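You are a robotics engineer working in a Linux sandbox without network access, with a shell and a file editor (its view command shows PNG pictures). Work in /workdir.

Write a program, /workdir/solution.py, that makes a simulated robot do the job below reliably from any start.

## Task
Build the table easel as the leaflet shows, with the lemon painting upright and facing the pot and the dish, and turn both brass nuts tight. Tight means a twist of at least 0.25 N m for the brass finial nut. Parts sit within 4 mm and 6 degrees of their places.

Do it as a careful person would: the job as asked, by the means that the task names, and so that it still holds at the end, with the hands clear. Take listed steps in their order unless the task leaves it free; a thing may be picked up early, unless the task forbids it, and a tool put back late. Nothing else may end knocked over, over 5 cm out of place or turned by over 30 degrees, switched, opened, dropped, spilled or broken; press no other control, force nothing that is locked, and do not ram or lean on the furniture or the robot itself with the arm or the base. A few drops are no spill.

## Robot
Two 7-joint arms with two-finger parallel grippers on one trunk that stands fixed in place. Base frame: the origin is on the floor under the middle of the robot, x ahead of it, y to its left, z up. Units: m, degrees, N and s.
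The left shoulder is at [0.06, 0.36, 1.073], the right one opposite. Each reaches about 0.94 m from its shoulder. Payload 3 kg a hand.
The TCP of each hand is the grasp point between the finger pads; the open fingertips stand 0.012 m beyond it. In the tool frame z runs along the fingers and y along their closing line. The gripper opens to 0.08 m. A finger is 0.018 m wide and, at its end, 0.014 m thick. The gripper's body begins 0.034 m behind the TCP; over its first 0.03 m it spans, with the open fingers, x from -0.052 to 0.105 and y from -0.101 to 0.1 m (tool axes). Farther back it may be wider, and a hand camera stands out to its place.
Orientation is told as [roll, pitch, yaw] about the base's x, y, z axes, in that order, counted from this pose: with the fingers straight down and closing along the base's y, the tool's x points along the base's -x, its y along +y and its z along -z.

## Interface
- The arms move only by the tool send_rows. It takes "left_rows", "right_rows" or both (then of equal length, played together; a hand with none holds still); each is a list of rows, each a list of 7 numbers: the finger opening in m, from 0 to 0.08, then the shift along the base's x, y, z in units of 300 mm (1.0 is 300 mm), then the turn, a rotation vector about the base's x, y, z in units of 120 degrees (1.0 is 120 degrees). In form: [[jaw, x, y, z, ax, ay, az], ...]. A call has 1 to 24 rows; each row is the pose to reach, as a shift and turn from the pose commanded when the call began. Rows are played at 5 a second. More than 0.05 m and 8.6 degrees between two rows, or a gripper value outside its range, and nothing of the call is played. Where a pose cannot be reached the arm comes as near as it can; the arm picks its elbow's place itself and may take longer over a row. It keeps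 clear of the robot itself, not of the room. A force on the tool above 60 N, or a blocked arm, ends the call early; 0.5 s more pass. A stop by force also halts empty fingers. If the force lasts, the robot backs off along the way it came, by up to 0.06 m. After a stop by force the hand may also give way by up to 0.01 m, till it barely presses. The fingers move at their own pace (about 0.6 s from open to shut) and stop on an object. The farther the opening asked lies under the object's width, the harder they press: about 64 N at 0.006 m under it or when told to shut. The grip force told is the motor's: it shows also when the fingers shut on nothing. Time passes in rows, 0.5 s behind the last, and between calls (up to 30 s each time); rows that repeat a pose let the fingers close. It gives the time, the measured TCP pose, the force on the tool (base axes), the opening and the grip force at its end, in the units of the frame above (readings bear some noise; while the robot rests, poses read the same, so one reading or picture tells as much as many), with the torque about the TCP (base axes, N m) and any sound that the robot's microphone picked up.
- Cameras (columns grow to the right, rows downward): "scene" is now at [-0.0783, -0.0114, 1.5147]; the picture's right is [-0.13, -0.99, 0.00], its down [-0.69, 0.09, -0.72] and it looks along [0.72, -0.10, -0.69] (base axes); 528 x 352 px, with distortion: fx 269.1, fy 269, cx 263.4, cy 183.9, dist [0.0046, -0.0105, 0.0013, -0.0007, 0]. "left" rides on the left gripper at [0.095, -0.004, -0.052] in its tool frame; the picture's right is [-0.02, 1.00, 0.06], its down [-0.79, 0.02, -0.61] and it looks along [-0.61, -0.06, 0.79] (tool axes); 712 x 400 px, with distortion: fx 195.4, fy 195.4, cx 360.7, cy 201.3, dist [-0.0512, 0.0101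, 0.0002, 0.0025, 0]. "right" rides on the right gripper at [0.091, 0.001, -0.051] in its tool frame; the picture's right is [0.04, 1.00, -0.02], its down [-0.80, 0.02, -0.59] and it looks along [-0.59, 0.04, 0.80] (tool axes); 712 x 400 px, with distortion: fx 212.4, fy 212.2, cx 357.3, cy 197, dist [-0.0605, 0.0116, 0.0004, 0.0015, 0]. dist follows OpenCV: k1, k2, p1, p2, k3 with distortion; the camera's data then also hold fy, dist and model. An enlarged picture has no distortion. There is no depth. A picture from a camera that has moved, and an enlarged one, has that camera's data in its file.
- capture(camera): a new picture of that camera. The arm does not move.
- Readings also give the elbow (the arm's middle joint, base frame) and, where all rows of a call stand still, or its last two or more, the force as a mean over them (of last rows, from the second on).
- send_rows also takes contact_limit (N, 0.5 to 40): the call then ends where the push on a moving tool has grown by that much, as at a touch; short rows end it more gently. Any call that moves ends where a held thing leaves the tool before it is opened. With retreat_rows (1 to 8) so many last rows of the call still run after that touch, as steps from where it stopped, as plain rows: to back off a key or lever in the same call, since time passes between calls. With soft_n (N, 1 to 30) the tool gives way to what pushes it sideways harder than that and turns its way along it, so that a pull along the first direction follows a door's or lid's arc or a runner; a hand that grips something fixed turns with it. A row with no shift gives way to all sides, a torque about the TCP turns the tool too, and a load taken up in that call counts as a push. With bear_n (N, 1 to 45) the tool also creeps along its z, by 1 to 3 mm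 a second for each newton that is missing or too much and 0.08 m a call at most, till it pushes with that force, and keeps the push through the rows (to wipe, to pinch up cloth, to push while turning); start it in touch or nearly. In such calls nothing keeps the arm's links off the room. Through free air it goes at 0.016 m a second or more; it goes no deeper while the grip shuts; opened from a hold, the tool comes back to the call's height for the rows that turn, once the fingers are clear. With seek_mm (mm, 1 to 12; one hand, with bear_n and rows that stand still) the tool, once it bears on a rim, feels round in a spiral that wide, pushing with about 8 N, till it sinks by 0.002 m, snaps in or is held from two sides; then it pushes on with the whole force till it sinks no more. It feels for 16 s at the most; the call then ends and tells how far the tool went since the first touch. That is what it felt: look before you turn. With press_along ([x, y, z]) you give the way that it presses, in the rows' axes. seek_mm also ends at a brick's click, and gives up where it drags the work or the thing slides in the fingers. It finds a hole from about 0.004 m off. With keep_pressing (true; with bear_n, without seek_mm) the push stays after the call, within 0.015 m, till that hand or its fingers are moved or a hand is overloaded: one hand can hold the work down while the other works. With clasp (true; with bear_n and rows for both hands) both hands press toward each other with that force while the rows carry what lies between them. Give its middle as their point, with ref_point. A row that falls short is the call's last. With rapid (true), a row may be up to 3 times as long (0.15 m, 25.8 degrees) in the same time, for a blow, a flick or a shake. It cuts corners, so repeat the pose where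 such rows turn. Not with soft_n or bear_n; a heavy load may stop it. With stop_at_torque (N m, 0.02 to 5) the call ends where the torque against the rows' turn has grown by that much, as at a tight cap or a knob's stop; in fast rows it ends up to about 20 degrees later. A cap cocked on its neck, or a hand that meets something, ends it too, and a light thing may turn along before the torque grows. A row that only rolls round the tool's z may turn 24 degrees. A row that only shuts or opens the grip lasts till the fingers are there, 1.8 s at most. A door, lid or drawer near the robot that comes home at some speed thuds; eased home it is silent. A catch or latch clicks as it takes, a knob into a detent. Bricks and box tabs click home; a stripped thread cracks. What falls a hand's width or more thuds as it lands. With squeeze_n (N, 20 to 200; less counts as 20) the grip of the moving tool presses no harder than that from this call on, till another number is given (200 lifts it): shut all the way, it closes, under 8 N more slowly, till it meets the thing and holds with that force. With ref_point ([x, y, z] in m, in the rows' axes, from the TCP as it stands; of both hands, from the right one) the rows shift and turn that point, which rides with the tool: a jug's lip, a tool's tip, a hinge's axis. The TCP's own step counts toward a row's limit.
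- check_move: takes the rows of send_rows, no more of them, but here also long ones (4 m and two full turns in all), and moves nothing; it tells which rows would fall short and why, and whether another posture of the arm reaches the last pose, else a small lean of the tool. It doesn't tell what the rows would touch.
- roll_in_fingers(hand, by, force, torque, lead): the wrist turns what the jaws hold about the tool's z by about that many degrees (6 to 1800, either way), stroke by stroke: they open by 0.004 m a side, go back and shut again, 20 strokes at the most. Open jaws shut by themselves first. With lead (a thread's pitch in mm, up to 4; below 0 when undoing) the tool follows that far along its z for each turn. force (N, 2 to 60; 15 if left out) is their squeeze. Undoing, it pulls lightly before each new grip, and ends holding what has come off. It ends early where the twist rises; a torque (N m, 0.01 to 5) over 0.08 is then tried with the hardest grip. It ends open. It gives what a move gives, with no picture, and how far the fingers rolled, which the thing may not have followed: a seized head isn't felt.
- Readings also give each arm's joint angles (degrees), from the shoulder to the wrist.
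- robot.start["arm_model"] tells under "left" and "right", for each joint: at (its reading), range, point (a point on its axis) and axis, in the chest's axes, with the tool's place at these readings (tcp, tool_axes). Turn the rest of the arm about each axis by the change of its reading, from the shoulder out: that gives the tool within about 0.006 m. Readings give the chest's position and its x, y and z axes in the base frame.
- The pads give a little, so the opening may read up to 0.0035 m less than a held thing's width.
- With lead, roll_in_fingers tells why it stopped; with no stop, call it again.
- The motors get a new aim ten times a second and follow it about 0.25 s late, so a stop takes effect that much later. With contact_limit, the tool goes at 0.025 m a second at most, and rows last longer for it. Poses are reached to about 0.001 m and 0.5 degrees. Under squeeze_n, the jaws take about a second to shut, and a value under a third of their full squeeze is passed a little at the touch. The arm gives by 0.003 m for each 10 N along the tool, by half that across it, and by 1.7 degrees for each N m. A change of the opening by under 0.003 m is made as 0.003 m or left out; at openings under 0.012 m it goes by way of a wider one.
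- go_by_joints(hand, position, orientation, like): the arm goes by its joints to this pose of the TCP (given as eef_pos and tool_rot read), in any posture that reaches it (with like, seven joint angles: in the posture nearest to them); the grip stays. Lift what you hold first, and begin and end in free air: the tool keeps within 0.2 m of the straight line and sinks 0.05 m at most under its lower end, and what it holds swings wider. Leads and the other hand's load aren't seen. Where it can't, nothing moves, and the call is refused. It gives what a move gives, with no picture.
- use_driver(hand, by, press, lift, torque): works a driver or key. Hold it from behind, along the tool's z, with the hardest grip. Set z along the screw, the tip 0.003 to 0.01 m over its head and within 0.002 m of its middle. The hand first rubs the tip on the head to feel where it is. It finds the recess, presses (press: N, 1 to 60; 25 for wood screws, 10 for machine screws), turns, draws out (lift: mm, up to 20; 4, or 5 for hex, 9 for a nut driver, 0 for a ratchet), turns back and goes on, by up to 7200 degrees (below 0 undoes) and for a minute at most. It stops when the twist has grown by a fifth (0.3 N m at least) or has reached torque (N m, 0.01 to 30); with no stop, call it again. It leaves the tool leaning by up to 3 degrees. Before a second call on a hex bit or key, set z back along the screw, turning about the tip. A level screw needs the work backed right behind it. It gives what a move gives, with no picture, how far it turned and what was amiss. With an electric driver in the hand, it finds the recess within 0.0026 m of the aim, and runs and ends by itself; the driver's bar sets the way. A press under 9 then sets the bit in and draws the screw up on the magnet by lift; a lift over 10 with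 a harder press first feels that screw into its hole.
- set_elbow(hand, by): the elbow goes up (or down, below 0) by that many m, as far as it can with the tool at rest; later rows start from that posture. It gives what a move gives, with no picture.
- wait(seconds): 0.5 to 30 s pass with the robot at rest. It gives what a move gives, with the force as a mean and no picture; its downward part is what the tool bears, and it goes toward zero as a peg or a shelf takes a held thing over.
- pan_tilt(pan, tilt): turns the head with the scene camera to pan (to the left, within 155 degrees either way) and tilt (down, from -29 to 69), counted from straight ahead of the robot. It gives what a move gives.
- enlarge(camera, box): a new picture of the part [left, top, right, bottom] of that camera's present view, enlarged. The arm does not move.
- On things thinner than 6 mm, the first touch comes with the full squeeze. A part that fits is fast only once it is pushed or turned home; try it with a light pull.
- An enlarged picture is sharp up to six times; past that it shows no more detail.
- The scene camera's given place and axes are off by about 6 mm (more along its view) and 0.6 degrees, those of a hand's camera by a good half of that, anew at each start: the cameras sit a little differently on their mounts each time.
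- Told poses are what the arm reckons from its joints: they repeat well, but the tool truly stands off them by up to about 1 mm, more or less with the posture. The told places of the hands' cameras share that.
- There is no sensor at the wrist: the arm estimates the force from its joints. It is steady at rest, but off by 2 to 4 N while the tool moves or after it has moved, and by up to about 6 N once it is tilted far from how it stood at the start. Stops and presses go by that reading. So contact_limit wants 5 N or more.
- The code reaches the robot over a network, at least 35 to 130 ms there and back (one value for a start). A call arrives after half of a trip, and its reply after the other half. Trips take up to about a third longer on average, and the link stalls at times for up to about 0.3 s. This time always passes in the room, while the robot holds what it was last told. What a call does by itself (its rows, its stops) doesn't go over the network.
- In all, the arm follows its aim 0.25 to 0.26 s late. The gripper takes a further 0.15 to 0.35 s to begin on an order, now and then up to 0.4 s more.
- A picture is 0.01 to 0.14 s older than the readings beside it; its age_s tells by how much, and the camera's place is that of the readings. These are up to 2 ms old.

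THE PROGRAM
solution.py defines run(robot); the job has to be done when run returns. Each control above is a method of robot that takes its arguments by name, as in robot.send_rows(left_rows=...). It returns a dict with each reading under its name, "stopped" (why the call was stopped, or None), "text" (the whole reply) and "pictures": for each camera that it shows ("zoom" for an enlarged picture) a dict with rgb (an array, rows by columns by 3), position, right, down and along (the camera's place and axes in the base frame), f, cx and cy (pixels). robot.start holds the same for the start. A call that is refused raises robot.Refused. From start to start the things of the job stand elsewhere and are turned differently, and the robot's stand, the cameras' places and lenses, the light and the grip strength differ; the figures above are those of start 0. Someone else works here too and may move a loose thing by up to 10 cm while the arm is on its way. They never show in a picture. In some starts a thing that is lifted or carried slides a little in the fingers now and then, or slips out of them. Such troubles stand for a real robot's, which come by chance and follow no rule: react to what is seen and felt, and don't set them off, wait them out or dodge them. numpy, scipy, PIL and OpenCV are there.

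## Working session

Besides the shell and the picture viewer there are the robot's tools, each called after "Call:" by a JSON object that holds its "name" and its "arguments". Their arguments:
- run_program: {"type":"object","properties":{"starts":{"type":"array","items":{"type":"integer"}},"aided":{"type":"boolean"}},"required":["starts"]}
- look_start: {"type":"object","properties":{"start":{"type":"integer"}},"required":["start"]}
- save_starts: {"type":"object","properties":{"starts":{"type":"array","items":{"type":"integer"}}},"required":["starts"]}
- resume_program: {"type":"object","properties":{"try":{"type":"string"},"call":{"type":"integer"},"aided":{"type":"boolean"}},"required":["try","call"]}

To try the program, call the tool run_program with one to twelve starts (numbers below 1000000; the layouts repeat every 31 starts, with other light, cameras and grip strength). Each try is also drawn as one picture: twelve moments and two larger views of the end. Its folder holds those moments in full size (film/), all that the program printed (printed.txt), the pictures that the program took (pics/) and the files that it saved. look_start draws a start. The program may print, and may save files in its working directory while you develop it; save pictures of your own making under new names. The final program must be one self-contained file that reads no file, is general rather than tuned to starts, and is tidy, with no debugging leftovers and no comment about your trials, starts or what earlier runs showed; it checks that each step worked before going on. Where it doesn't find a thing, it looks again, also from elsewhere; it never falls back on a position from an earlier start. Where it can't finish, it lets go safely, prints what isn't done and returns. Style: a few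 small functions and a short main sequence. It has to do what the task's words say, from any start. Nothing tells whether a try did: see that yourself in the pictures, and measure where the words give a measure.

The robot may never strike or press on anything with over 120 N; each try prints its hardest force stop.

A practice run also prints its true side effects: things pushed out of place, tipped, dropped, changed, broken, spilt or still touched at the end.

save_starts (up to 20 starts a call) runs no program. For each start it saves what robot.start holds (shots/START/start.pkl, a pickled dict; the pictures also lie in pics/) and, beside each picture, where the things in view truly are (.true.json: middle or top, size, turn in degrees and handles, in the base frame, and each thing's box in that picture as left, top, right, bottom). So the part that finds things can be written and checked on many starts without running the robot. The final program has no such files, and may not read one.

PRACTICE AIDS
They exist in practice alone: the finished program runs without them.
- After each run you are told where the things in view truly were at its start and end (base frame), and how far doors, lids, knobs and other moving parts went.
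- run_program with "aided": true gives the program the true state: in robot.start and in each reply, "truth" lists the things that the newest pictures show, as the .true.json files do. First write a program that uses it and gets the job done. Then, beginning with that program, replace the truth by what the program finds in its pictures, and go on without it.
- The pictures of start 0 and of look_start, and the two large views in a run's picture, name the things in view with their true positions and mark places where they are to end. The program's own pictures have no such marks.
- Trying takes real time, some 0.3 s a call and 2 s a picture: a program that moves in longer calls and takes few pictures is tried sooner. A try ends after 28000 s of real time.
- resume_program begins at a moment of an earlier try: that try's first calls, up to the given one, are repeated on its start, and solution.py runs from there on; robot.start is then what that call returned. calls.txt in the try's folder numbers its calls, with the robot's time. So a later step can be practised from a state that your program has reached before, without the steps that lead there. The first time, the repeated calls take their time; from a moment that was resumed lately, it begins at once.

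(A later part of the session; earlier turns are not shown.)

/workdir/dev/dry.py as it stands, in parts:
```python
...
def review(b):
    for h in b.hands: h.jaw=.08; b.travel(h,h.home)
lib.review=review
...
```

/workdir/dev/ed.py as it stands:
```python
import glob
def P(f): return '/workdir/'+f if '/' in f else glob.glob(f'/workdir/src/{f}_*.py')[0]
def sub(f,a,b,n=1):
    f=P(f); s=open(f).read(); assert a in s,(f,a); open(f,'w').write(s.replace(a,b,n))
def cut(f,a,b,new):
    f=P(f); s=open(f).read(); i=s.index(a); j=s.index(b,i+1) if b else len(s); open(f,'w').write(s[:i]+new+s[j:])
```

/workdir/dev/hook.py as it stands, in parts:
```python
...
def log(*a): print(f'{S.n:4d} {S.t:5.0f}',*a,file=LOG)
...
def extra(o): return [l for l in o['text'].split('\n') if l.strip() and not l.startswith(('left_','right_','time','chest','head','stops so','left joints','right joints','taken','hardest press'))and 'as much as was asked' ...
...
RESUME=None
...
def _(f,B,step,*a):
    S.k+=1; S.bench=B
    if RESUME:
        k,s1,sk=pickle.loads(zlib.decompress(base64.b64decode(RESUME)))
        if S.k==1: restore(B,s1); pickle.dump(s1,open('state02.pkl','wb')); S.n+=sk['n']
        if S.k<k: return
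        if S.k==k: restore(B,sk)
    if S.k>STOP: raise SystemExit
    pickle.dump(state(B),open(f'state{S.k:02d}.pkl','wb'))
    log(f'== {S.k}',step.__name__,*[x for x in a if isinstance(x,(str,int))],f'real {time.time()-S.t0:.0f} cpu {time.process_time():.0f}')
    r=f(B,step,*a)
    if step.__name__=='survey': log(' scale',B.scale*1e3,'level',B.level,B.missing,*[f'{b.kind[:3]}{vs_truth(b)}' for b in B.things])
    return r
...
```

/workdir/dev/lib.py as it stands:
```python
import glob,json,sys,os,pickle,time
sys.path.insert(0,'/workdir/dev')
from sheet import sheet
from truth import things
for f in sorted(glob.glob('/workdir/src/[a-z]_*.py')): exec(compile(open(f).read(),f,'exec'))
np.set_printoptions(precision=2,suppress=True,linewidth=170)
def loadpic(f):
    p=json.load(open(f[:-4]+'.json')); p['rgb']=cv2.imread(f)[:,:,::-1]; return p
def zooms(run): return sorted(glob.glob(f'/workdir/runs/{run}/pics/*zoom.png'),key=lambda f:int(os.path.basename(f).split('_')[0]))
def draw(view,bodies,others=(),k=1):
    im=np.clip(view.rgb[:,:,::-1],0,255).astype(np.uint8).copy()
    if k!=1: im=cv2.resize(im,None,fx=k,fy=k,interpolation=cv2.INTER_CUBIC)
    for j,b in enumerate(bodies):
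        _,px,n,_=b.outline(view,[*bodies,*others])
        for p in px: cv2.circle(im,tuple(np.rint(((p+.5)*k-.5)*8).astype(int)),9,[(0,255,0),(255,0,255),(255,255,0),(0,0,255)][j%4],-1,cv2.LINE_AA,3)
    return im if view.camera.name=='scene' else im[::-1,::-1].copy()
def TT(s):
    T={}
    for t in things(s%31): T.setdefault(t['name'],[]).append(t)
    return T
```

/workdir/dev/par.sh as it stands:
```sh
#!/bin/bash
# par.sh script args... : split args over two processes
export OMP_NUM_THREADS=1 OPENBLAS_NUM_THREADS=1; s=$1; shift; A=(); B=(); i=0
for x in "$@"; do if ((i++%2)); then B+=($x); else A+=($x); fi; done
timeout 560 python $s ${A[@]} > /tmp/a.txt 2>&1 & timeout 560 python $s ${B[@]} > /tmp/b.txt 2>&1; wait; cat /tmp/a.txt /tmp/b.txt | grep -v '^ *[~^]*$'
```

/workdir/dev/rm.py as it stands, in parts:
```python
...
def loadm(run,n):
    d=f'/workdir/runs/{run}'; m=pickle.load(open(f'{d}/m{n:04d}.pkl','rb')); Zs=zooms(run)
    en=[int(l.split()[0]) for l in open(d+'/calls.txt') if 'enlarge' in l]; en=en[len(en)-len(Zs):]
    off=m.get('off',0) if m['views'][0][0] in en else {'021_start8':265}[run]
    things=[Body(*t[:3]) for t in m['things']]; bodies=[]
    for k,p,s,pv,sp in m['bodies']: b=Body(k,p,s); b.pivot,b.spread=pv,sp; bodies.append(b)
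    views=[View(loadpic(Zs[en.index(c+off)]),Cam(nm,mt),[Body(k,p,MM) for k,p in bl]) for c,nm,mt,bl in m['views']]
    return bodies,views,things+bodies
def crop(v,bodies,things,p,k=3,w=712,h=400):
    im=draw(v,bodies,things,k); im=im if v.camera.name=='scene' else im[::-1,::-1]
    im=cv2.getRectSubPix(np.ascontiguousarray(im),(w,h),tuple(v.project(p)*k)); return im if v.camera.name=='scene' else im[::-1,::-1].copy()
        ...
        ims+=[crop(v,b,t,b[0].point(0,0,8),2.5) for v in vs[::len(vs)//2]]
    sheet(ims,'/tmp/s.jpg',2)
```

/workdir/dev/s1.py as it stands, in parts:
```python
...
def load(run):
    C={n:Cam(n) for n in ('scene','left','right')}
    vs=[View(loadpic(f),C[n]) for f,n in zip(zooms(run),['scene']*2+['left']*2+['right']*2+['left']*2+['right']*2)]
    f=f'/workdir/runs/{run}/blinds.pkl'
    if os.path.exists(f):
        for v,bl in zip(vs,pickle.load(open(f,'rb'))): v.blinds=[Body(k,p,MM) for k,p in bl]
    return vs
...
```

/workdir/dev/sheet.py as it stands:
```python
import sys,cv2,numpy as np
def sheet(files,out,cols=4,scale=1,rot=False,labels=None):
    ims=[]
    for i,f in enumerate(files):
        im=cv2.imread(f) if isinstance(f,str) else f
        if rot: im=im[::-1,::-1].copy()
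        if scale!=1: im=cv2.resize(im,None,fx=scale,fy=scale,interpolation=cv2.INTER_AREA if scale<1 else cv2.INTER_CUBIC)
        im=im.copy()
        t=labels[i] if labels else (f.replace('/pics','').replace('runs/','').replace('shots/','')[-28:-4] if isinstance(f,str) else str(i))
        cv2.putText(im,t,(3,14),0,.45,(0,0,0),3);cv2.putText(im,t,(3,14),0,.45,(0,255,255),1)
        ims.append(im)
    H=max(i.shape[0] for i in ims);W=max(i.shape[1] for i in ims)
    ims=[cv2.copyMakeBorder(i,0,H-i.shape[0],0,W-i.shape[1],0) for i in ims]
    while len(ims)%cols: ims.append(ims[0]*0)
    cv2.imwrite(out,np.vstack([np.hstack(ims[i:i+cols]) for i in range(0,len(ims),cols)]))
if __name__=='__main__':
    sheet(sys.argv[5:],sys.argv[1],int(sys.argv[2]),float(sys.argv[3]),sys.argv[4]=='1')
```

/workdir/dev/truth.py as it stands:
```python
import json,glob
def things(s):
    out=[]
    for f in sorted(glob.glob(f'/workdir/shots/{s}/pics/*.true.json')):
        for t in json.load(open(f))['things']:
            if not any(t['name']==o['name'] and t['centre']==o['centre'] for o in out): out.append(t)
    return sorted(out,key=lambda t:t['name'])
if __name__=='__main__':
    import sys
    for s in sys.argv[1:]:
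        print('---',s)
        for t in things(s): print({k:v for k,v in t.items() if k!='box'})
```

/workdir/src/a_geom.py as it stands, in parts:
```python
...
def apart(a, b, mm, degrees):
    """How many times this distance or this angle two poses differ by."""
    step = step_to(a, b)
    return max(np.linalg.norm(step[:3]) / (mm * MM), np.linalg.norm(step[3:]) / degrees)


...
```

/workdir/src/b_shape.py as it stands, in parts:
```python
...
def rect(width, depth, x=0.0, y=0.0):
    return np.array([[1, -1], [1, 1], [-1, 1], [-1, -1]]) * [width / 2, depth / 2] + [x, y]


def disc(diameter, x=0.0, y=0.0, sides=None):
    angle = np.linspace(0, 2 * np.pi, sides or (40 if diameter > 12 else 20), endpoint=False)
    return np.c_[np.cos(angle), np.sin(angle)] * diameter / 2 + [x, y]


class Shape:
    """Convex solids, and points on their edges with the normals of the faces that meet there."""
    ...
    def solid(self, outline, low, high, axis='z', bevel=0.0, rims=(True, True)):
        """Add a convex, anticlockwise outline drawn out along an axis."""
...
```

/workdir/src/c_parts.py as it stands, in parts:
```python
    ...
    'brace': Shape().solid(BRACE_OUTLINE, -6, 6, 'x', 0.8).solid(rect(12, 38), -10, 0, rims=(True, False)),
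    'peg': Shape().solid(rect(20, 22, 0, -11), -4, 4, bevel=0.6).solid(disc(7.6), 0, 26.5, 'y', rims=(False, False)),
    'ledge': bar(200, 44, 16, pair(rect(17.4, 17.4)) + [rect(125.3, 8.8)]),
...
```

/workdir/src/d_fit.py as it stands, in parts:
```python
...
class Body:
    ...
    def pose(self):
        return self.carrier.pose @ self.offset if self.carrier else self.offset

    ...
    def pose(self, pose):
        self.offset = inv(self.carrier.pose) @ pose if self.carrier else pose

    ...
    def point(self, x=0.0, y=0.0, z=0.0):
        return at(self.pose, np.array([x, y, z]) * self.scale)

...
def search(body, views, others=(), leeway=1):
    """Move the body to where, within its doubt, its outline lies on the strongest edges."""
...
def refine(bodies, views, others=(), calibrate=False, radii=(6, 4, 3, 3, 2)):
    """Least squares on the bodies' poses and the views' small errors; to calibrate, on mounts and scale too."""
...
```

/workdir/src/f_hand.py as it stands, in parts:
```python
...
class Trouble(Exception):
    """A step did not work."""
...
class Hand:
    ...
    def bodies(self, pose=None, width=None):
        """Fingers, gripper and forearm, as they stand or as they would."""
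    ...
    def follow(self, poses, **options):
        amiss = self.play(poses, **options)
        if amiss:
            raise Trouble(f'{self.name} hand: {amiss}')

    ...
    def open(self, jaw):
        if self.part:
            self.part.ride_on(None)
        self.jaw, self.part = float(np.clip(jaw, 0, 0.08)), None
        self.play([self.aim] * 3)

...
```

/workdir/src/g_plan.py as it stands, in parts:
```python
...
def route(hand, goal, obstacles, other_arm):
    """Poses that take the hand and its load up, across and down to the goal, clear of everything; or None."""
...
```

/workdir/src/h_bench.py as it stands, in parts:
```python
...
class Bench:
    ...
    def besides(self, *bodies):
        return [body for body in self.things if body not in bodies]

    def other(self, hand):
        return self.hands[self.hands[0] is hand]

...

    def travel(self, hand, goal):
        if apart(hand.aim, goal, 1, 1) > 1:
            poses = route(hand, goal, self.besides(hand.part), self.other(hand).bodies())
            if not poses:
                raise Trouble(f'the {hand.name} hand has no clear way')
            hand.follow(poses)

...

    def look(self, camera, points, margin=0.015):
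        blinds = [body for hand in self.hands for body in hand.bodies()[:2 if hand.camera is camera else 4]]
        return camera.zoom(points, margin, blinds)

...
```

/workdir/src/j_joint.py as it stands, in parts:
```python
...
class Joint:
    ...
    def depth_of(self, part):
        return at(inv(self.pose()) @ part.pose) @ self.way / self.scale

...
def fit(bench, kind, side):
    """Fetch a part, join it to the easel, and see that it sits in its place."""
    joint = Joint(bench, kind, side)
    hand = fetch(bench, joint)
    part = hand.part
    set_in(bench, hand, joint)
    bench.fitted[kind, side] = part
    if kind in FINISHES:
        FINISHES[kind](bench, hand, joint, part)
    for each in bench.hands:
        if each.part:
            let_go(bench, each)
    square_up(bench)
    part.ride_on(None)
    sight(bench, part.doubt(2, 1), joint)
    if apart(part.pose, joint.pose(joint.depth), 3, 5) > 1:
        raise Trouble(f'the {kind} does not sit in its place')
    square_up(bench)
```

```bash
cd /workdir/dev; python - <<'E'
from ed import *
sub('dev/dry.py',"    for h in b.hands: h.jaw=.08; b.travel(h,h.home)","    b.go_home()")
cut('h','    def travel(self','    def look(self','''    def way(self, hand, goal):
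        return route(hand, goal, self.besides(hand.part), self.other(hand).bodies())

    def travel(self, hand, goal):
        if apart(hand.aim, goal, 1, 1) > 1:
            poses = self.way(hand, goal)
            if not poses:
                raise Trouble(f'the {hand.name} hand has no clear way')
            hand.follow(poses)

    def go_home(self):
        for hand in sorted(self.hands, key=lambda hand: not self.way(hand, hand.home)):
            self.travel(hand, hand.home)
            if not hand.part and hand.jaw < 0.08:
                hand.open(0.08)

''')
E
./par.sh dry.py $(seq 0 30) | cut -c1-420 | sort -n
```

```text
0 26s 892 Rpe0 Rnu0 Lba10 [0.62 -0.06 -143] Rup15 Rup25 Rbr5 Rbr25 Rbr10 Rbr30 Lba0 [0.64 -0.02 -103] Lpe35 Rup10 Rpe0 Lpe40 Rup5 Lle10 Rle48 Lpa0 Lba5 Lcl15 Lra5 Rnu0 Rnu0 Rba5 [0.78 -0.08 -114] Rdi5 Rpo5
1 29s 902 Rpe0 Rnu0 Lba0 [0.62 -0.06 -143] Rup0 Rup5 Rbr10 Rbr20 Rbr0 Rbr30 Lnu0 Lba0 [0.64 -0.02 -103] Rpe30 Lup15 Rpe0 Lpe35 Rup10 Lle5 Rle48 Lpa0 Lcl25 Lra0 Lnu0 Rnu0 Lba5 [0.74 0.01 -101] Rdi25 Rpo5
2 25s 848 Rpe0 Lba0 [0.62 -0.06 -143] Rup25 Rup25 Rbr5 Rbr25 Rbr10 Rbr30 Lba0 [0.64 -0.02 -103] Rpe35 Lup15 Rpe0 Rpe40 Lup5 Lle0 Rle48 Lpa0 Lcl15 Lra0 Rnu0 Rnu0 Lba10 [0.70 0.01 -89] Rdi5 Rpo5
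3 28s 921 Lpe0 Rnu0 Rnu0 Lba0 [0.62 -0.06 -143] Rup30 Rup30 Rbr15 Rbr25 Lba0 Rbr10 Rbr30 Lba0 [0.64 -0.02 -103] Rpe40 Lup5 Lpe0 Lpe40 Rup5 Lle0 Rle48 Lpa5 Lcl0 Lra0 Rnu0 Rnu0 Lba10 [0.73 0.08 -75] Rdi10 Rpo5
4 28s 831 Rpe0 Rnu0 Lba0 [0.61 -0.04 -143] Rup0 Rup0 Rbr20 Rbr15 Rbr25 Lba0 [0.64 -0.02 -103] Rpe30 Lup15 Rpe0 Lpe35 Rup10 Lle10 Rle48 Lpa5 Lcl0 Lra0 Rnu0 Rnu0 Lba5 [0.77 -0.01 -79] Rdi5 Rpo5
5 35s 699 Lpe15 Lba0 [0.60 0.07 -151] Rup5 Rup10 Rbr10 Rbr25 Lbr5 Rbr25 Lba0 [0.61 0.05 -103] Rpe30 Lup20 Rpe0 Lpe35 Rup10 Lle0 Rle48 Lpa0 Lcl0 Lra0 Rnu0 [(array([ 0.61, -0.11,  0.79, 70.  ,  0.  , -0.  ,  0.  ]), 0.07680121324922787, []), (array([ 0.61, -0.11,  0.82, 70.  ,  0.  , -0.  ,  0.  ]), 0.07680121324922787, []), (array([ 0.65,  0.12,  0.98, 47.  ,  0.  , -0.  ,  0.  ]), 0.2748885340962326, []), (array([ 0.
6 29s 935 Lpe0 Rpe0 Rdi0 Lba0 [0.62 -0.06 -143] Rup20 Rup25 Rbr30 Rbr20 Rbr10 Rbr45 Lba0 [0.64 -0.02 -103] Rpe35 Lup10 Rpe0 Lpe35 Rup10 Lle5 Rle48 Lpa0 Lcl0 Lra0 Rnu0 Rnu10 Rnu0 Lba5 [0.78 0.08 -90] Rdi10 Rpo20
7 7s 227 Rpe0 Rdi0 Rnu0 Lba5 [0.62 -0.06 -143] Rup10 Rup15 Rbr0 Rbr25 [(array([  0.57,   0.09,   0.8 ,  30.  ,  12.5 , -21.65,   0.  ]), 0.7647125869919317, []), (array([  0.57,   0.09,   0.82,  30.  ,  12.5 , -21.65,   0.  ]), 0.7641594565582892, []), (array([  0.72,  -0.07,   0.8 , 127.  ,  19.97,  15.05,  -0.  ]), 0.915147048395248, [('gripper', 'brace')]), (array([  0.72,  -0.07,   0.85, 127.  ,  19.97,  15.05,  
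8 21s 821 Rnu0 Lba0 [0.62 -0.05 -143] Rup0 Rup0 Rbr20 Rbr25 Lba0 [0.64 -0.02 -103] Lpe35 Rup5 Rpe0 Lpe35 Rup5 Lba0 Lle0 Rle48 Lpa5 Lcl10 Lra10 Rnu0 Rnu0 Lba0 [0.74 -0.04 -88] Rdi20 Rpo0
9 22s 835 Rnu0 Lba5 [0.62 -0.06 -143] Rup0 Rup5 Rbr15 Rbr0 Rbr30 Rnu5 Lba0 [0.64 -0.02 -103] Lpe30 Rup10 Rpe0 Lpe35 Rup10 Lle10 Rle48 Lpa5 Lcl0 Lra0 Rnu0 Rnu0 Rba5 [0.74 -0.05 -71] Rdi25 Rpo5
10 37s 973 Rpe0 Rpe0 Rnu0 Lba0 [0.62 -0.06 -143] Rpo5 Rbr40 Rup30 Rup40 Rbr15 Rbr25 Lba0 Rbr25 Rbr25 Lba0 [0.64 -0.02 -103] Rpe0 Lpe35 Rup10 Rpe0 Lpe40 Rup5 Lle0 Rle48 Lpa0 Lcl5 Lra0 Rnu0 Rnu0 Lba5 [0.71 -0.01 -82] Rdi5 Rpo5
11 23s 840 Rpe0 Rnu0 Lba0 [0.62 -0.05 -143] Rup15 Rup20 Rbr10 Rbr20 Rbr10 Rbr25 Lba0 [0.64 -0.02 -103] Lpe30 Rup10 Rpe30 Lup5 Lle0 Rle48 Lpa5 Lcl15 Lra5 Rnu0 Rnu0 Lba5 [0.72 -0.04 -87] Rdi5 Rpo5
12 34s 905 Rpe0 Rpe0 Rnu0 Rnu0 Lba5 [0.60 -0.04 -143] Rup10 Rup15 Rbr0 Rbr20 Rbr0 Rbr30 Rpe15 Lba0 [0.64 -0.02 -103] Rpe30 Lup15 Rpe30 Lup10 Lle0 Rle48 Lpa0 Lcl0 Lra0 Rnu0 Rnu0 Lba5 [0.81 0.09 -69] Rdi20 Rpo20
13 23s 858 Rnu0 Lba10 [0.62 -0.05 -143] Rup20 Rup20 Rbr10 Rbr20 Rbr5 Rbr30 Lba0 [0.64 -0.02 -103] Rpe30 Lup15 Lpe35 Rup10 Lle10 Rle48 Lpa0 Lba5 Lcl5 Lra5 Rnu0 Rnu0 Rba5 [0.77 -0.08 -95] Rdi10 Rpo5
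14 13s 288 Rpe0 Rpe0 Rnu0 Lba0 [0.59 -0.04 -135] Rup10 Rup20 Rbr5 Rbr25 Rbr5 [(array([  0.77,  -0.07,   0.84, 164.  ,   1.38,   4.81,  -0.  ]), 1.4283117824638767, []), (array([  0.77,  -0.07,   0.87, 164.  ,   1.38,   4.81,  -0.  ]), 1.4066024341174033, []), (array([ 0.7 ,  0.12,  0.82, -0.  , -0.  , -5.  ,  0.  ]), 1.5879504686955226, []), (array([ 0.7 ,  0.12,  0.87, -0.  , -0.  , -5.  ,  0.  ]), 1.426813893640500
15 21s 777 Lpe0 Lba0 [0.62 -0.05 -143] Rup0 Rup0 Rbr20 Rbr25 Lba0 [0.64 -0.02 -103] Rpe35 Lup10 Rpe10 Rpe30 Lup10 Lle10 Rle48 Lpa5 Lcl5 Lra0 Rnu0 Rnu0 Lba5 [0.74 -0.06 -95] Rdi5 Rpo5
16 21s 317 Rpe0 Rdi0 Lba5 [0.62 -0.05 -143] Rup0 Rup0 Rbr5 Rbr25 Rbr10 Rbr20 Lba0 [0.64 -0.03 -103] FAIL fit ('peg', -1) no hand can take the peg as it lies
17 23s 855 Rpe0 Rnu0 Lba0 [0.62 -0.05 -143] Rup0 Rup5 Rbr15 Rbr0 Rbr30 Lba0 [0.64 -0.02 -103] Rpe30 Lup15 Rpe35 Lup5 Lba0 Lle5 Rle48 Lpa5 Lcl10 Lra0 Rnu0 Rnu0 Lba5 [0.77 -0.02 -106] Rdi5 Rpo5
18 25s 887 Rpe5 Rnu0 Lba0 [0.62 -0.06 -143] Rup30 Rup25 Rbr15 Rbr20 Rbr15 Rbr30 Lba0 [0.64 -0.02 -103] Rpe30 Lup15 Rpe0 Lpe30 Rup20 Lle0 Rle48 Lpa0 Lcl0 Lra0 Rnu0 Rnu0 Lba5 [0.73 0.02 -79] Rdi5 Rpo5
19 6s 212 Rpe0 Rnu0 Lnu0 Lba0 [0.62 -0.06 -143] Rup35 Rup35 Rbr35 [(array([  0.84,  -0.14,   0.82, -96.  ,  34.81,  -3.66,   0.  ]), 3.1898768625102347, []), (array([  0.84,  -0.14,   0.85, -96.  ,  34.81,  -3.66,   0.  ]), 3.2796897361541033, []), (array([  0.72,   0.12,   0.8 , 150.  , -17.5 , -30.31,   0.  ]), 2.9371828243801437, []), (array([  0.72,   0.12,   0.85, 150.  , -17.5 , -30.31,   0.  ]), 2.494860152139
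20 20s 865 Rpe0 Rnu0 Lba0 [0.62 -0.05 -143] Rup20 Rup20 Rbr35 Rbr15 Rbr5 Rbr25 Lba0 [0.64 -0.02 -103] Rpe30 Lup15 Rpe35 Lup5 Lle0 Rle48 Lpa0 Lcl0 Lra0 Lnu0 Rnu0 Lba0 [0.77 0.06 -88] Rdi35 Rpo15
21 27s 904 Rnu0 Lba0 [0.62 -0.06 -143] Rup5 Rup10 Rbr0 Rbr25 Rbr0 Rbr30 Lba0 [0.64 -0.02 -103] Rpe0 Rpe40 Lup5 Rpe0 Lpe40 Rup5 Lba0 Lle0 Rle48 Lpa0 Lcl5 Lra0 Rnu0 Rnu0 Lba10 [0.69 -0.07 -98] Rdi5 Rpo5
22 17s 787 Rpe0 Lba0 [0.62 -0.06 -143] Rup0 Rup0 Rbr20 Rbr0 Rbr30 Lba0 [0.64 -0.02 -103] Rpe30 Lup15 Lpe35 Rup10 Lle15 Rle48 Lpa0 Lcl5 Lra0 Rnu0 Rnu0 Lba5 [0.76 -0.01 -105] Rdi10 Rpo5
23 23s 872 Rpe0 Rnu0 Lba0 [0.62 -0.06 -143] Rup15 Rup20 Rbr5 Rbr20 Rbr5 Rbr30 Lba0 [0.64 -0.02 -103] Rpe30 Lup15 Rpe0 Lpe35 Rup10 Lle0 Rle48 Lpa0 Lcl0 Lra0 Lnu0 Rnu0 Lba5 [0.74 0.03 -108] Rdi5 Rpo10
24 29s 967 Rpe0 Rdi5 Rnu0 Lba0 [0.62 -0.05 -143] Rup35 Rup30 Rbr15 Rbr30 Lpe0 Lba0 Rbr10 Rbr25 Lba0 [0.64 -0.02 -103] Rpe30 Lup15 Lpe5 Lpe30 Rup20 Lle0 Rle48 Lpa0 Lcl0 Lra10 Rnu0 Rnu5 Rnu0 Lba0 [0.77 0.06 -88] Rdi5 Rpo15
25 28s 902 Rpe0 Lba0 [0.62 -0.05 -143] Rbr35 Rup40 Rup35 Rbr10 Rbr20 Lba0 Rbr20 Rbr20 Lba0 [0.64 -0.02 -103] Lpe30 Rup10 Rpe0 Lpe30 Rup20 Lle20 Rle48 Lpa0 Lcl0 Lra5 Rnu0 Rnu0 Lba5 [0.74 -0.02 -111] Rdi5 Rpo5
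26 29s 933 Rpe0 Rnu15 Rnu0 Lba0 [0.62 -0.06 -143] Rup5 Rup5 Rbr0 Rbr25 Rbr0 Rbr30 Lba0 [0.64 -0.00 -111] Rpe0 Rpe30 Lup15 Rpe0 Lpe30 Rup20 Lle5 Rle48 Lpa0 Lcl0 Lra0 Rnu0 Rnu0 Lba5 [0.77 0.06 -80] Rdi45 Rpo10
27 25s 925 Rpe0 Rpe0 Rnu0 Lba0 [0.62 -0.05 -143] Rup35 Rup30 Rbr10 Rbr20 Rbr10 Rbr30 Lba0 [0.64 -0.02 -103] Rpe30 Lup15 Rpe0 Lpe35 Rup10 Lba0 Lle0 Rle48 Lpa5 Lcl0 Lra5 Lnu0 Rnu0 Lba5 [0.74 -0.05 -118] Rdi5 Rpo5
28 24s 901 Rpe0 Rpe15 Lba0 [0.62 -0.05 -143] Rup5 Rup5 Rbr0 Rbr25 Rbr0 Rbr30 Lba0 [0.64 -0.02 -103] Rpe10 Rpe40 Lup5 Rpe0 Lpe35 Rup15 Lle5 Rle48 Lpa0 Lcl5 Lra0 Rnu0 Rnu0 Rba10 [0.72 -0.01 -64] Rdi10 Rpo5
29 14s 328 Rnu0 Lba0 [0.61 0.02 -151] Lup20 Rup20 Rbr0 Rbr20 Rbr10 Rbr20 Lba0 [0.62 0.01 -111] Lpe30 [(array([  0.62,  -0.16,   0.8 ,  27.  ,  13.62, -26.73,   0.  ]), 1.2197864972274863, []), (array([  0.62,  -0.16,   0.83,  27.  ,  13.62, -26.73,   0.  ]), 1.2175253987592658, []), (array([  0.62,   0.09,   0.82, -21.  , -10.75, -28.01,   0.  ]), 1.4381333674559431, []), (array([  0.62,   0.09,   0.87, -21.  , -10.7
30 28s 827 Rpe0 Lba0 [0.62 -0.06 -143] Rup0 Rup10 Rbr10 Rbr20 Rbr10 Rbr30 Lba0 [0.64 -0.02 -103] Rpe30 Lup20 Rpe0 Rpe30 Lup10 Lle15 Rle48 Lpa0 Lcl5 Lra0 Rnu0 Rnu0 Lba5 [0.73 -0.04 -102] Rdi10 Rpo5
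```

```bash
cd /workdir/dev; cat > mk.py <<'E'
# mk.py stop [halt] [run:k ...] [extra.py] : build solution.py with the harness
import sys,glob,pickle,base64,zlib
s=''.join(open(f).read().rstrip('\n')+'\n\n\n' for f in sorted(glob.glob('/workdir/src/[a-z]_*.py')))
a=sys.argv[1:]
if a[:1]==['final']: s=s.rstrip('\n')+'\n'
else:
    s+=open('/workdir/dev/hook.py').read()+f'STOP={a[0]}\nHALT={"halt" in a}\n'; R=[]
    for x in a[1:]:
        if ':' in x:
            r,k=x.split(':'); k=int(k); L=lambda k:pickle.load(open(f'/workdir/runs/{r}/state{k:02d}.pkl','rb'))
            t=[float(l.split()[1]) for l in open(f'/workdir/runs/{r}/log.txt') if f'== {k} ' in l][0]
            R.append((t,k,L(2),L(k))); print(r,'call',L(k)['n'],'t',t)
        if x.endswith('.py'): s+=open(x).read()
    if R: s+=f'RESUME={base64.b64encode(zlib.compress(pickle.dumps(R)))!r}\n'
compile(s,'s','exec'); open('/workdir/solution.py','w').write(s)
E
python - <<'E'
from ed import *
sub('dev/hook.py',"k,s1,sk=pickle.loads(zlib.decompress(base64.b64decode(RESUME)))","_,k,s1,sk=min(pickle.loads(zlib.decompress(base64.b64decode(RESUME))),key=lambda r:abs(r[0]-B.hands[0].robot.start['time']))")
E
python mk.py 99 halt 025_start8:8 025_start4:8 025_start9:8
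```

```text
025_start8 call 181 t 324.0
025_start4 call 228 t 409.0
025_start9 call 186 t 342.0
```

Call:
{"name": "resume_program", "arguments": {"try": "025_start8", "call": 181, "aided": true}}

```text
start 8: the program ran to its end; ended at 533 s after 107 calls; force stops 0; side effects: the hand isn't clear of easel post; picture: runs/027_start8/film.png
truly, at the start (base frame, m): easel base middle [0.744, -0.038, 0.759], turned -88.0 degrees; easel upright middle [0.75, -0.23, 0.859], turned 68.0 degrees; easel brace middle [0.697, -0.208, 0.79], turned -112.0 degrees; ledge peg middle [0.596, -0.292, 0.75], turned 33.0 degrees; easel upright middle [0.729, -0.281, 0.859], turned -21.0 degrees; easel brace middle [0.676, -0.259, 0.79], turned -112.0 degrees; ledge peg middle [0.566, -0.228, 0.75], turned -74.0 degrees; easel ledge middle [0.772, 0.132, 0.754], turned -9.0 degrees; lemon painting middle [0.618, 0.243, 0.793], turned 118.0 degrees; dark clamp bar middle [0.828, 0.204, 0.753], turned -7.0 degrees; easel head rail middle [0.837, 0.295, 0.752], turned -7.0 degrees; blue water pot middle [0.648, -0.351, 0.766], turned -1.0 degrees; white paint dish middle [0.882, -0.363, 0.755], turned 11.0 degrees; brass finial nut middle [0.549, -0.311, 0.752], turned -60.0 degrees; brass finial nut middle [0.558, -0.157, 0.752], turned -98.0 degrees; parts block middle [0.709, -0.243, 0.761], turned -112.0 degrees
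truly, at the end (base frame, m): easel base middle [0.639, -0.02, 0.759], turned -105.0 degrees; easel upright middle [0.644, -0.099, 0.859], turned 75.0 degrees; easel brace middle [0.678, -0.108, 0.787], turned -105.0 degrees; ledge peg middle [0.638, -0.097, 0.823], turned -103.0 degrees; easel upright middle [0.683, 0.046, 0.859], turned 74.0 degrees; easel brace middle [0.718, 0.036, 0.787], turned -105.0 degrees; ledge peg middle [0.677, 0.047, 0.824], turned -105.0 degrees; easel ledge middle [0.772, 0.132, 0.754], turned -9.0 degrees; lemon painting middle [0.618, 0.243, 0.793], turned 118.0 degrees; dark clamp bar middle [0.828, 0.204, 0.753], turned -7.0 degrees; easel head rail middle [0.837, 0.295, 0.752], turned -7.0 degrees; blue water pot middle [0.577, -0.368, 0.766], turned -1.0 degrees; white paint dish middle [0.882, -0.363, 0.755], turned 11.0 degrees; brass finial nut middle [0.549, -0.311, 0.752], turned -60.0 degrees; brass finial nut middle [0.522, -0.38, 0.752], turned -146.0 degrees; parts block middle [0.708, -0.243, 0.761], turned -112.0 degrees
```

```bash
cd /workdir/runs; cat 027_start8/log.txt | grep -v "feel.*False" | cut -c1-200
```

```text
 185   325 == 8 fit peg -1 real 339 cpu 1
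 190   333   meas | peg [ 2.4 -0.6  0.   0.   0.  -0.5] a94T[ 1.  -1.2 -0.1]t0
 193   341  grip left peg 18.7/19.9 [  0.1 -14.3  11.1] [ 15.7   9.6 -33.9   0. ] 63.6
 198   350   meas | peg [ 2.1 -0.4  0.5 -0.5 -0.6 -0.3] a95,74T[ 3.  -1.1  1. ]t0
 202   352   meas | peg [-2.4 -0.2  0.   0.2  1.   0.3] a78,91T[ 1.1 -0.5  0.7]t1 | upr [-0.5 -1.1  0.2  0.3 -0.  -1.6] a71,88T[-0.9 -1.4 -0.6]t0
 205   364  grip right upright 16.0/16.0 [  0.   -0.2 185.7] [163.6   1.1   4.7  -0. ] 64.3
 208   366   meas | peg [ 0.1 -0.1  0.2 -0.  -0.1  0. ] a73,17T[ 1.2 -0.6  0.9]t1 | upr [ 1.4 -2.3  0.4 -0.3  0.1  1.8] a88,71T[ 2.2 -1.8 -0.3]t0
 211   370   line [ 0.2 -0.5 -0.1] [-0.6 -0.2 -0.1] [-0.3  0.1 -0.1]
 212   384    > send_rows the left tool went since the first touch: [0.0051, -0.0017, -0.0001] | stopped in row 3 (left hand): it sank and bears again, or is held from two sides; the commanded pose is
 214   387  advance peg from [ 0.1  6.9 -0.2  0.1  0.   0.7] to 17 got 11.2
 220   399   feel left True short [15.7 -1.3  3.2] F [ 1.3 -1.7 -2.9]
 228   408   meas | peg [ 5.  -2.   0.3  2.4 -0.3 -0.2] a85,77T[ 3.  -1.9 -0.3]t3 | upr [ 2.5 -1.6  0.2 -0.1  0.  -1.6] a55,93T[ 0.1 -0.8 -0.6]t0
 228   408  SITS peg [ 0.   2.5  0.  -0.4  2.4  1.5]
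 228   408 == 9 fit peg 1 real 476 cpu 3
 235   422  review took 7 new [] missing []
 235   422  put_aside peg
 237   431   meas | peg [-0.4  0.4  0.   0.   0.   0.2] a93T[-1.1 -0.  -0.1]t0
 240   439  grip right peg 18.7/19.9 [ -1.4 -14.8   8.3] [122.6   0.8   1.   -0. ] 64.5
 244   446   meas | peg [-0.5  0.2  0.  -0.3 -0.  -0.1] a82,10T[-0.5  0.2  0.9]t1
 246   450   feel right True short [  2.4   0.7 -15.6] F [ 0.1 -0.9  2. ]
 251   462   meas | peg [ 2.  -1.   0.   0.  -0.  -0.1] a87T[ 2.  -1.5  0. ]t0
 254   470  grip left peg 18.7/19.9 [  0.5 -15.3  12.7] [ -0.2   0.4 -36.    0. ] 64.6
 259   480   meas | peg [-2.2 -0.9  1.1  0.2  1.1  0.2] a87,92T[-0.7 -0.6  0.5]t2
 263   482   meas | peg [-0.   0.6 -0.2  0.  -0.1 -0.2] a80,88T[-0.6 -0.9  0.7]t1 | upr [ 0.1 -0.5  0.3  0.2  0.1  1.5] a81,89T[-0.2 -0.4  0.1]t0
 266   494  grip right upright 16.0/16.0 [  0.    0.2 185.7] [165.8   1.5   5.1  -0. ] 63.8
 269   496   meas | peg [0.1 0.1 0.1 0.  0.  0. ] a89,0T[-0.5 -0.8  0.8]t1 | upr [-0.9 -2.4  0.4 -0.8 -0.2  0.9] a73,81T[-0.  -0.2  0.1]t1
 271   499   line [ 0.5  0.6 -0.7] [ 0.1 -0.  -0.1]
 272   509    > send_rows the left tool went since the first touch: [0.0064, 0.0006, 0.0019] | stopped in row 3 (left hand): it sank and bears again, or is held from two sides; the commanded pose is n
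 274   511  advance peg from [-1.   8.5  1.5 -2.5  0.6 -2.3] to 17 got 13.0
 280   523   feel left True short [14.4  0.6  3.4] F [-1.2 -1.6 -2.7]
 288   533   meas | peg [ 3.7 -2.1 -1.2 -0.4 -1.6  2. ] a95,75T[ 2.7 -2.1 -0.1]t1 | upr [ 0.3 -0.4  0.6  0.5  0.4  1.1] a86,80T[-0.4 -0.8  0.3]t0
 288   533  SITS peg [ 0.3  3.  -2.1  1.7  0.   0.8]
 288   533 !! TROUBLE the peg does not sit in its place ['<module>', 'run', 'attempt', 'fit']
 288   533 END real 666 cpu 9
```

```bash
cd /workdir/dev; python - <<'E'
from ed import *
sub('dev/rm.py',"    off=m.get('off',0) if m['views'][0][0] in en else {'021_start8':265}[run]\n","    off=0\n")
from rm import *
print({k:v[0]['size'] for k,v in TT(8).items()})
ims=[]
for n in (263,288):
    b,vs,t=loadm('027_start8',n)
    for x in b: search(x,vs,t)
    refine(b,vs,t)
    ims+=[crop(v,b,t,b[0].point(0,0,0),2,600,340) for v in vs]
sheet(ims,'/tmp/s.jpg',2)
E
```

```text
{'blue water pot': [0.042, 0.042, 0.04], 'brass finial nut': [0.024, 0.023, 0.013], 'dark clamp bar': [0.189, 0.03, 0.015], 'easel base': [0.209, 0.189, 0.026], 'easel brace': [0.012, 0.055, 0.05], 'easel head rail': [0.183, 0.024, 0.013], 'easel ledge': [0.199, 0.044, 0.016], 'easel upright': [0.016, 0.016, 0.217], 'ledge peg': [0.02, 0.049, 0.008], 'lemon painting': [0.122, 0.008, 0.088], 'parts block': [0.1, 0.116, 0.03], 'white paint dish': [0.052, 0.052, 0.018]}
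```

View /tmp/s.jpg

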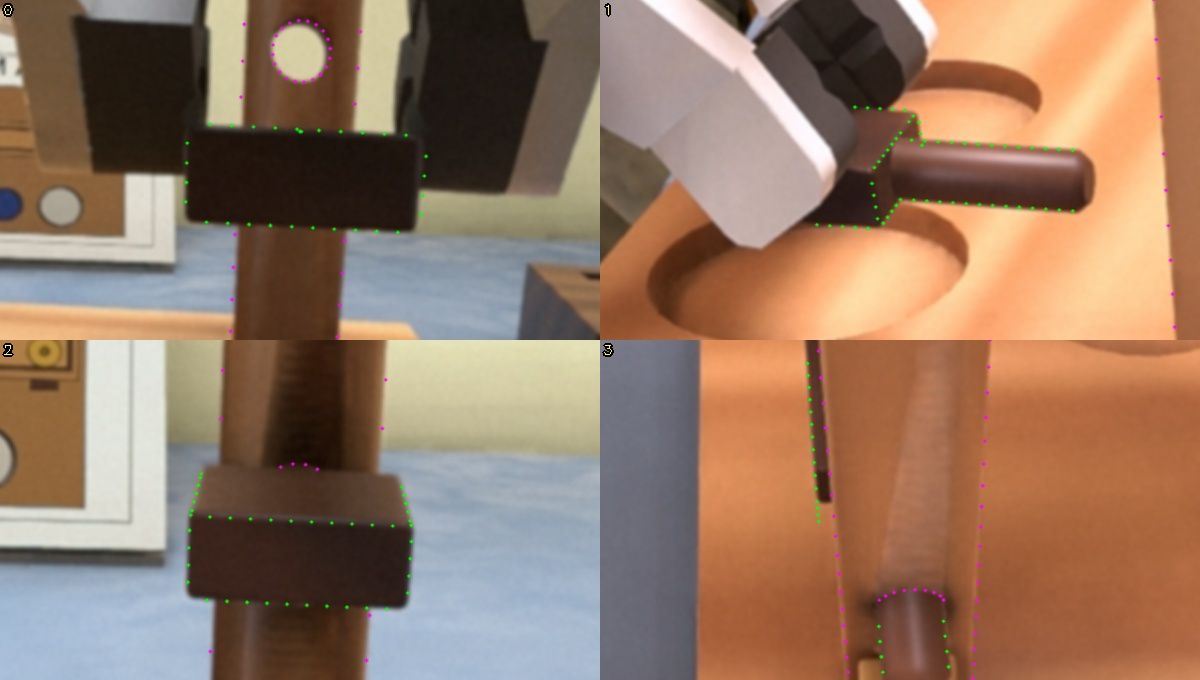

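```bash
cd /workdir/dev; python - <<'E'
from ed import *
sub('c',"""Shape().solid(rect(20, 22, 0, -11), -4, 4, bevel=0.6).solid(disc(7.6), 0, 26.5, 'y', rims=(False, False)),""","""Shape().solid(rect(19.6, 22, 0, -11), -4, 4, bevel=0.6).solid(disc(7.6), 0, 25.4, 'y', rims=(False, False))
    .solid(disc(5.4), 25.4, 26.5, 'y', rims=(False, True)),""")
sub('j',"apart(part.pose, joint.pose(joint.depth), 3, 5)","apart(part.pose, joint.pose(max(joint.depth, joint.depth_of(part))), 3, 5)")
import pickle
from lib import *
# state 10 by hand from the last measurement
d='/workdir/runs/027_start8/'; s=pickle.load(open(d+'state09.pkl','rb')); m=pickle.load(open(d+'m0288.pkl','rb'))
i=[i for i,t in enumerate(s['things']) if t[0]=='peg' and t[3] is None][0]
s['things'][i]=(*m['bodies'][0][:3],0); s['fitted']['peg',1]=i; s['n']=288; pickle.dump(s,open(d+'state10.pkl','wb')); open(d+'log.txt','a').write('288 533 == 10 \n')
E
python mk.py 99 halt 027_start8:10; tail -1 ../runs/027_start8/calls.txt
```

```text
027_start8 call 288 t 533.0
288 533.0 s enlarge
```

Call:
{"name": "resume_program", "arguments": {"try": "027_start8", "call": 288, "aided": true}}

```text
start 8: the program ran to its end; ended at 848 s after 214 calls; force stops 0; side effects: easel clamp is still touched; picture: runs/028_start8/film.png
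truly, at the start (base frame, m): easel base middle [0.744, -0.038, 0.759], turned -88.0 degrees; easel upright middle [0.75, -0.23, 0.859], turned 68.0 degrees; easel brace middle [0.697, -0.208, 0.79], turned -112.0 degrees; ledge peg middle [0.596, -0.292, 0.75], turned 33.0 degrees; easel upright middle [0.729, -0.281, 0.859], turned -21.0 degrees; easel brace middle [0.676, -0.259, 0.79], turned -112.0 degrees; ledge peg middle [0.566, -0.228, 0.75], turned -74.0 degrees; easel ledge middle [0.772, 0.132, 0.754], turned -9.0 degrees; lemon painting middle [0.618, 0.243, 0.793], turned 118.0 degrees; dark clamp bar middle [0.828, 0.204, 0.753], turned -7.0 degrees; easel head rail middle [0.837, 0.295, 0.752], turned -7.0 degrees; blue water pot middle [0.648, -0.351, 0.766], turned -1.0 degrees; white paint dish middle [0.882, -0.363, 0.755], turned 11.0 degrees; brass finial nut middle [0.549, -0.311, 0.752], turned -60.0 degrees; brass finial nut middle [0.558, -0.157, 0.752], turned -98.0 degrees; parts block middle [0.709, -0.243, 0.761], turned -112.0 degrees
truly, at the end (base frame, m): easel base middle [0.67, -0.041, 0.759], turned -105.0 degrees; easel upright middle [0.674, -0.12, 0.859], turned 75.0 degrees; easel brace middle [0.709, -0.13, 0.787], turned -105.0 degrees; ledge peg middle [0.669, -0.119, 0.823], turned -104.0 degrees; easel upright middle [0.713, 0.024, 0.859], turned 75.0 degrees; easel brace middle [0.748, 0.015, 0.787], turned -105.0 degrees; ledge peg middle [0.708, 0.026, 0.823], turned -104.0 degrees; easel ledge middle [0.693, -0.048, 0.835], turned -105.0 degrees; lemon painting middle [0.694, -0.047, 0.876], turned -105.0 degrees; dark clamp bar middle [0.697, -0.045, 0.989], turned -105.0 degrees; easel head rail middle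 [0.837, 0.295, 0.752], turned -7.0 degrees; blue water pot middle [0.577, -0.368, 0.766], turned -1.0 degrees; white paint dish middle [0.882, -0.363, 0.755], turned 11.0 degrees; brass finial nut middle [0.549, -0.311, 0.752], turned -60.0 degrees; brass finial nut middle [0.522, -0.38, 0.752], turned -146.0 degrees; parts block middle [0.708, -0.243, 0.761], turned -112.0 degrees
```

```bash
cd /workdir/runs; cat 028_start8/log.txt | grep -v "feel.*False" | cut -c1-260
```

```text
 292   534 == 10 fit ledge 0 real 309 cpu 1
 309   564  review took 17 new [('pot', array([ 576.9, -367.8,  745.5]), 0)] missing []
 309   564  make_room ledge
 311   571   meas | bas [ 0.9 -1.1  0.   0.  -0.  -0. ] a100T[ 0.9 -1.5 -0.7]t0
 314   580  grip left base 15.5/17.0 [ -4.4 -59.8   9.3] [-15.1   0.1   0.1  -0. ] 64.3
 323   598   meas | led [ 1.6 -0.8  0.   0.   0.  -0. ] a97T[ 0.5 -1.6  0.2]t0
 326   606  grip left ledge 43.2/43.9 [-0.5 -0.4 14.9] [-8.8 -0.1  0.   0. ] 63.6
 332   620   meas | led [-0.3  0.5 -0.3 -0.1  0.1  0.1] a98,87T[-0.9 -0.5 -0.4]t0
 338   621   meas | led [-0.1  0.  -0.   0.1  0.   0.1] a99,91,88,87T[-0.8 -0.3 -0.4]t0 | upr [-0.1  1.8  0.  -0.2  0.1  0.4] a0,0,20,54T[-1.4 -4.1 -0.9]t0 | upr [ 1.2  4.3  0.4 -0.5  0.   0. ] a0,0,20,77T[-1.  -1.4  0. ]t0
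 343   628   line [0.7 0.  0.1] [ 0.4 -0.2  0.1] [ 0.5 -0.3  0.1] [ 0.1 -0.2  0.1] [ 0.1 -0.   0.1]
 344   630   feel left True short [ -0.1   1.2 -31.7] F [ 0.1 -1.3  0.8]
 344   630  advance ledge from [ 0.1 -0.   2.8 -0.  -0.1  0.1] to 30 got -1.1
 350   636   line [-0.8 -0.6  0.1] [-0.2 -0.5 -0.4] [ 0.  -0.4 -0.4] [ 0.2 -0.6  0.1] [ 0.3 -0.5  0.1]
 351   638   feel left True short [  0.6  -0.  -30.3] F [ 1.  -0.8  1.2]
 351   638  advance ledge from [0.3 0.1 1.9 0.5 0.  0.1] to 30 got -1.2
 356   643   line [-1.  -1.2 -0.2] [ 0.3  0.1 -0.2] [ 0.2  0.2 -0.2] [-0.1  0.  -0.2]
 357   647  advance ledge from [-0.1 -0.6  2.1 -0.   0.2 -0.2] to 30 got 29.9
 360   656  grip right ledge 43.7/43.9 [93.8 -0.1 12.6] [ 74.5  46.5 -12.6   0. ] 64.4
 365   674   feel right True short [-0.4 -0.4 -5.1] F [2.5 4.8 1.4]
 365   674  advance ledge from [ -0.6  -0.1 -29.8  -0.    0.2  -0.2] to 123 got 117.4
 371   678   meas | led [ 2.   5.1  0.1  0.   0.2 -0.1] a87,88,74,60T[ 0.4 -1.3  0. ]t0 | upr [ 3.1  4.8 -0.7 -0.2  0.   1.1] a79,0,0,0T[ 2.4 -1.  -1.6]t1 | upr [ 2.5  4.9  0.5 -0.4 -0.3 -2. ] a0,70,30,93T[-0.4 -1.   0.1]t0
 371   678  SITS ledge [ 0.8 -0.1  0.2 -0.2 -0.   0.5]
 371   678 == 11 fit painting 0 real 512 cpu 6
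 378   691   meas | pai [ 0.1 -0.7  0.   0.   0.   0.1] a98T[-0.5 -1.   0.8]t0
 381   699  grip left painting 7.0/8.0 [ 1.6  0.4 84.3] [-62.5  -4.2  -2.4   0. ] 64.1
 388   716   meas | pai [ 0.1 -0.6 -0.8  0.3  0.5 -0.1] a81,0T[0.9 0.4 0.5]t1
 394   720   meas | pai [ 0.5  1.3  0.6 -0.1 -0.2 -0.2] a89,86,95,96T[1.5 1.3 0.4]t0 | led [ 1.7  3.5 -0.7  0.4 -0.2  0.5] a97,76,98,97T[ 1.4  1.7 -0.8]t0
 399   727   line [ 0.3 -1.1 -0.4] [-0.5 -0.3 -0.4] [-0.5 -0.4  0.1] [-0.3 -0.3  0.1] [-0.3 -0.4  0.1]
 400   729  advance painting from [-0.3 -0.4  2.4 -0.2  0.1  0.1] to 11 got 9.9
 406   732   meas | pai [ 2.   4.1 -5.1  0.7 -0.2  0.5] a100,10,100,100T[ 1.6  0.9 -0.3]t0 | led [ 1.5  3.2 -0.2  0.3 -0.5  0.4] a100,90,90,85T[ 1.2  1.4 -0.3]t0
 406   732  SITS painting [-1.2  0.3 -4.9 -0.   0.7  0.2]
 406   732 == 12 fit clamp 0 real 576 cpu 8
 413   746   meas | cla [ 1.5 -0.5  0.   0.   0.  -0. ] a99T[ 1.1 -1.   0.6]t0
 416   754  grip left clamp 29.0/29.9 [-1.7  0.9 14. ] [-7.4 -1.3 -9.8  0. ] 64.1
 422   767   meas | cla [-0.7  1.3 -0.4 -0.1  0.5 -0.3] a91,99T[-1.2 -0.6  0.6]t0
 428   768   meas | cla [ 0.2 -0.4  0.5  0.1  0.2  0.2] a71,98,98,99T[-1.   0.2  0.2]t1 | upr [ 3.   1.6  0.3 -0.5 -0.6  0.9] a0,0,90,91T[ 2.8  1.5 -0.6]t1 | upr [ 2.   0.6  0.2 -0.  -0.3 -0.3] a0,0,35,84T[ 0.9  0.4 -0.2]t0
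 433   775   line [-0.3 -1.1 -0.6] [-0.1 -0.4 -0.1] [-0.1 -0.4 -0.1] [-0.3 -0.2 -0.1] [-0.4 -0.2 -0.1]
 434   777   feel left True short [  0.4   0.3 -25.6] F [ 0.7 -0.6  0.4]
 434   777  advance clamp from [-0.4 -0.2  2.2 -0.  -0.2 -0.1] to 25 got -1.3
 440   783   line [-1.  -1.  -0.1] [ 0.5 -0.4 -0.1] [-1.1 -0.6 -0.1] [-0.2 -0.1  0.5] [-0.3 -0.1  0.4]
 441   785   feel left True short [  0.2  -0.4 -26. ] F [ 1.6 -0.7  0.6]
 441   785  advance clamp from [-0.3  0.5  2.4  0.1 -0.1  0.4] to 25 got -1.2
 445   789   line [-0.8 -0.6 -0.4] [-0.4 -0.5 -0.4] [-0.3  0.   0. ]
 446   791   feel left True short [ -0.4  -0.2 -26.2] F [ 1.4 -0.8  1.5]
 446   791  advance clamp from [-0.3 -0.5  2.8 -0.   0.2  0. ] to 25 got -1.2
 452   793   meas | cla [-0.3  0.4  0.4 -0.1 -0.2 -0. ] a77,96,99,99T[-1.1  0.5  0.1]t1 | upr [ 0.7  0.7 -0.3  0.1 -0.   0.4] a0,0,89,90T[ 2.6  3.1 -0.9]t0 | upr [ 0.2  0.4  0.3  0.1 -0.2 -0.1] a0,0,33,83T[0.8 0.6 0.1]t0
 457   800   line [-0.1 -0.8 -0.2] [-0.1 -0.9 -0.2] [-0.2 -0.2 -0.2] [-0.  -0.2 -0.2] [ 0.1 -0.2  0.3]
 458   801   feel left True short [  0.5  -0.2 -26.1] F [ 1.2 -1.   0.4]
 458   801  advance clamp from [ 0.1 -0.2  2.5  0.   0.1  0.3] to 25 got -1.5
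 462   806   line [-0.7 -0.4 -0.2] [ 0.8 -0.4 -0.2] [ 0.2 -0.1 -0.2]
 463   807   feel left True short [ -0.   -0.1 -26.4] F [ 1.2 -1.7  1.2]
 463   807  advance clamp from [ 0.8 -0.1  2.4  0.   0.1 -0.2] to 25 got -1.6
 467   811   line [-0.  -0.4  0.4] [-0.1 -0.4 -0.1] [-0.3 -0.  -0.1]
 468   813   feel left True short [ -0.    0.4 -26.6] F [ 1.8 -1.   1. ]
 468   813  advance clamp from [-0.9 -0.   2.6 -0.2 -0.3 -0.1] to 25 got -1.6
 474   815   meas | cla [ 0.5  0.1 -0.6  0.1  0.  -0.1] a75,98,98,99T[-0.5 -0.2  0.4]t0 | upr [ 1.   0.9 -0.1  0.3 -0.2  0.5] a0,0,90,89T[ 3.3  3.4 -1. ]t0 | upr [ 0.8  0.  -0.7 -0.1  0.2  0.2] a0,0,31,87T[ 1.9  0.9 -0.6]t0
 477   820   line [-0.2 -0.5  0. ] [-0.5 -0.4  0. ] [-0.2 -0.2  0. ]
 478   822   feel left True short [ -0.4  -0.2 -26.4] F [ 0.7 -1.2  2.7]
 478   822  advance clamp from [0.5 0.5 2.8 0.3 0.  0. ] to 25 got -1.3
 482   826   line [-0.2 -0.8 -0. ] [-0.1 -0.5  0. ] [ 0.1 -0.2  0. ]
 483   828   feel left True short [  0.3   0.2 -26.5] F [ 2.2 -0.8  0.9]
 483   828  advance clamp from [-0.6 -0.9  2.7  0.3  0.   0. ] to 25 got -1.4
 487   832   line [-0.9 -0.8  0.1] [ 0.3 -0.5 -0. ] [-0.1  0.1  0.1]
 488   834   feel left True short [ -1.2  -0.4 -20.6] F [ 0.5 -0.4  0.1]
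 488   834  advance clamp from [ 0.6 -0.6  2.5  0.1  0.2  0.1] to 25 got 4.3
 494   837   meas | cla [-0.4 -0.1 -0.1 -1.6  0.7 -0.1] a74,88,99,99T[-0.8  0.5  0. ]t2 | upr [ 0.5 -0.  -0.8 -0.3  0.4  0.3] a0,0,88,86T[ 4.5  4.  -1.8]t0 | upr [ 0.2 -0.  -0.5 -0.1  0.2 -0.1] a0,0,37,90T[ 2.4  0.9 -1.1]t0
 499   844   line [0.7 0.4 0.2] [ 0.3 -0.  -0.3] [ 0.2  0.1 -0.3] [0.1 0.1 0.2] [0.1 0.1 0.2]
 500   846   feel left True short [ -0.1   1.1 -26.8] F [ 0.6 -1.8  0.3]
 500   846  advance clamp from [-0.6  0.8  2.3 -0.   0.1  0.2] to 25 got -1.9
 502   848 !! TROUBLE the clamp does not go in ['run', 'attempt', 'fit', 'set_in']
 502   848 END real 754 cpu 11
```

```bash
cd /workdir/runs/028_start8; python -c "
import pickle,numpy as np
for k in (10,11,12): s=pickle.load(open(f'state{k}.pkl','rb')); p=s['things'][0][1]; print(p[:3,3],np.degrees(np.arctan2(p[1,0],p[0,0])))
for n in (323,):  p=pickle.load(open(f'm{n:04d}.pkl','rb'))['things'][0][1]; print(p[:3,3])
"; python ../../dev/sheet.py /tmp/s.jpg 1 0.8 0 m0338.jpg m0428.jpg
```

```text
[ 0.63720551 -0.02029633  0.77126689] -104.8896707338167
[ 0.66733934 -0.0477899   0.77125654] -105.40960042621813
[ 0.66874504 -0.04311376  0.77123849] -105.39868502295576
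[ 0.66733934 -0.0477899   0.77125654]
```

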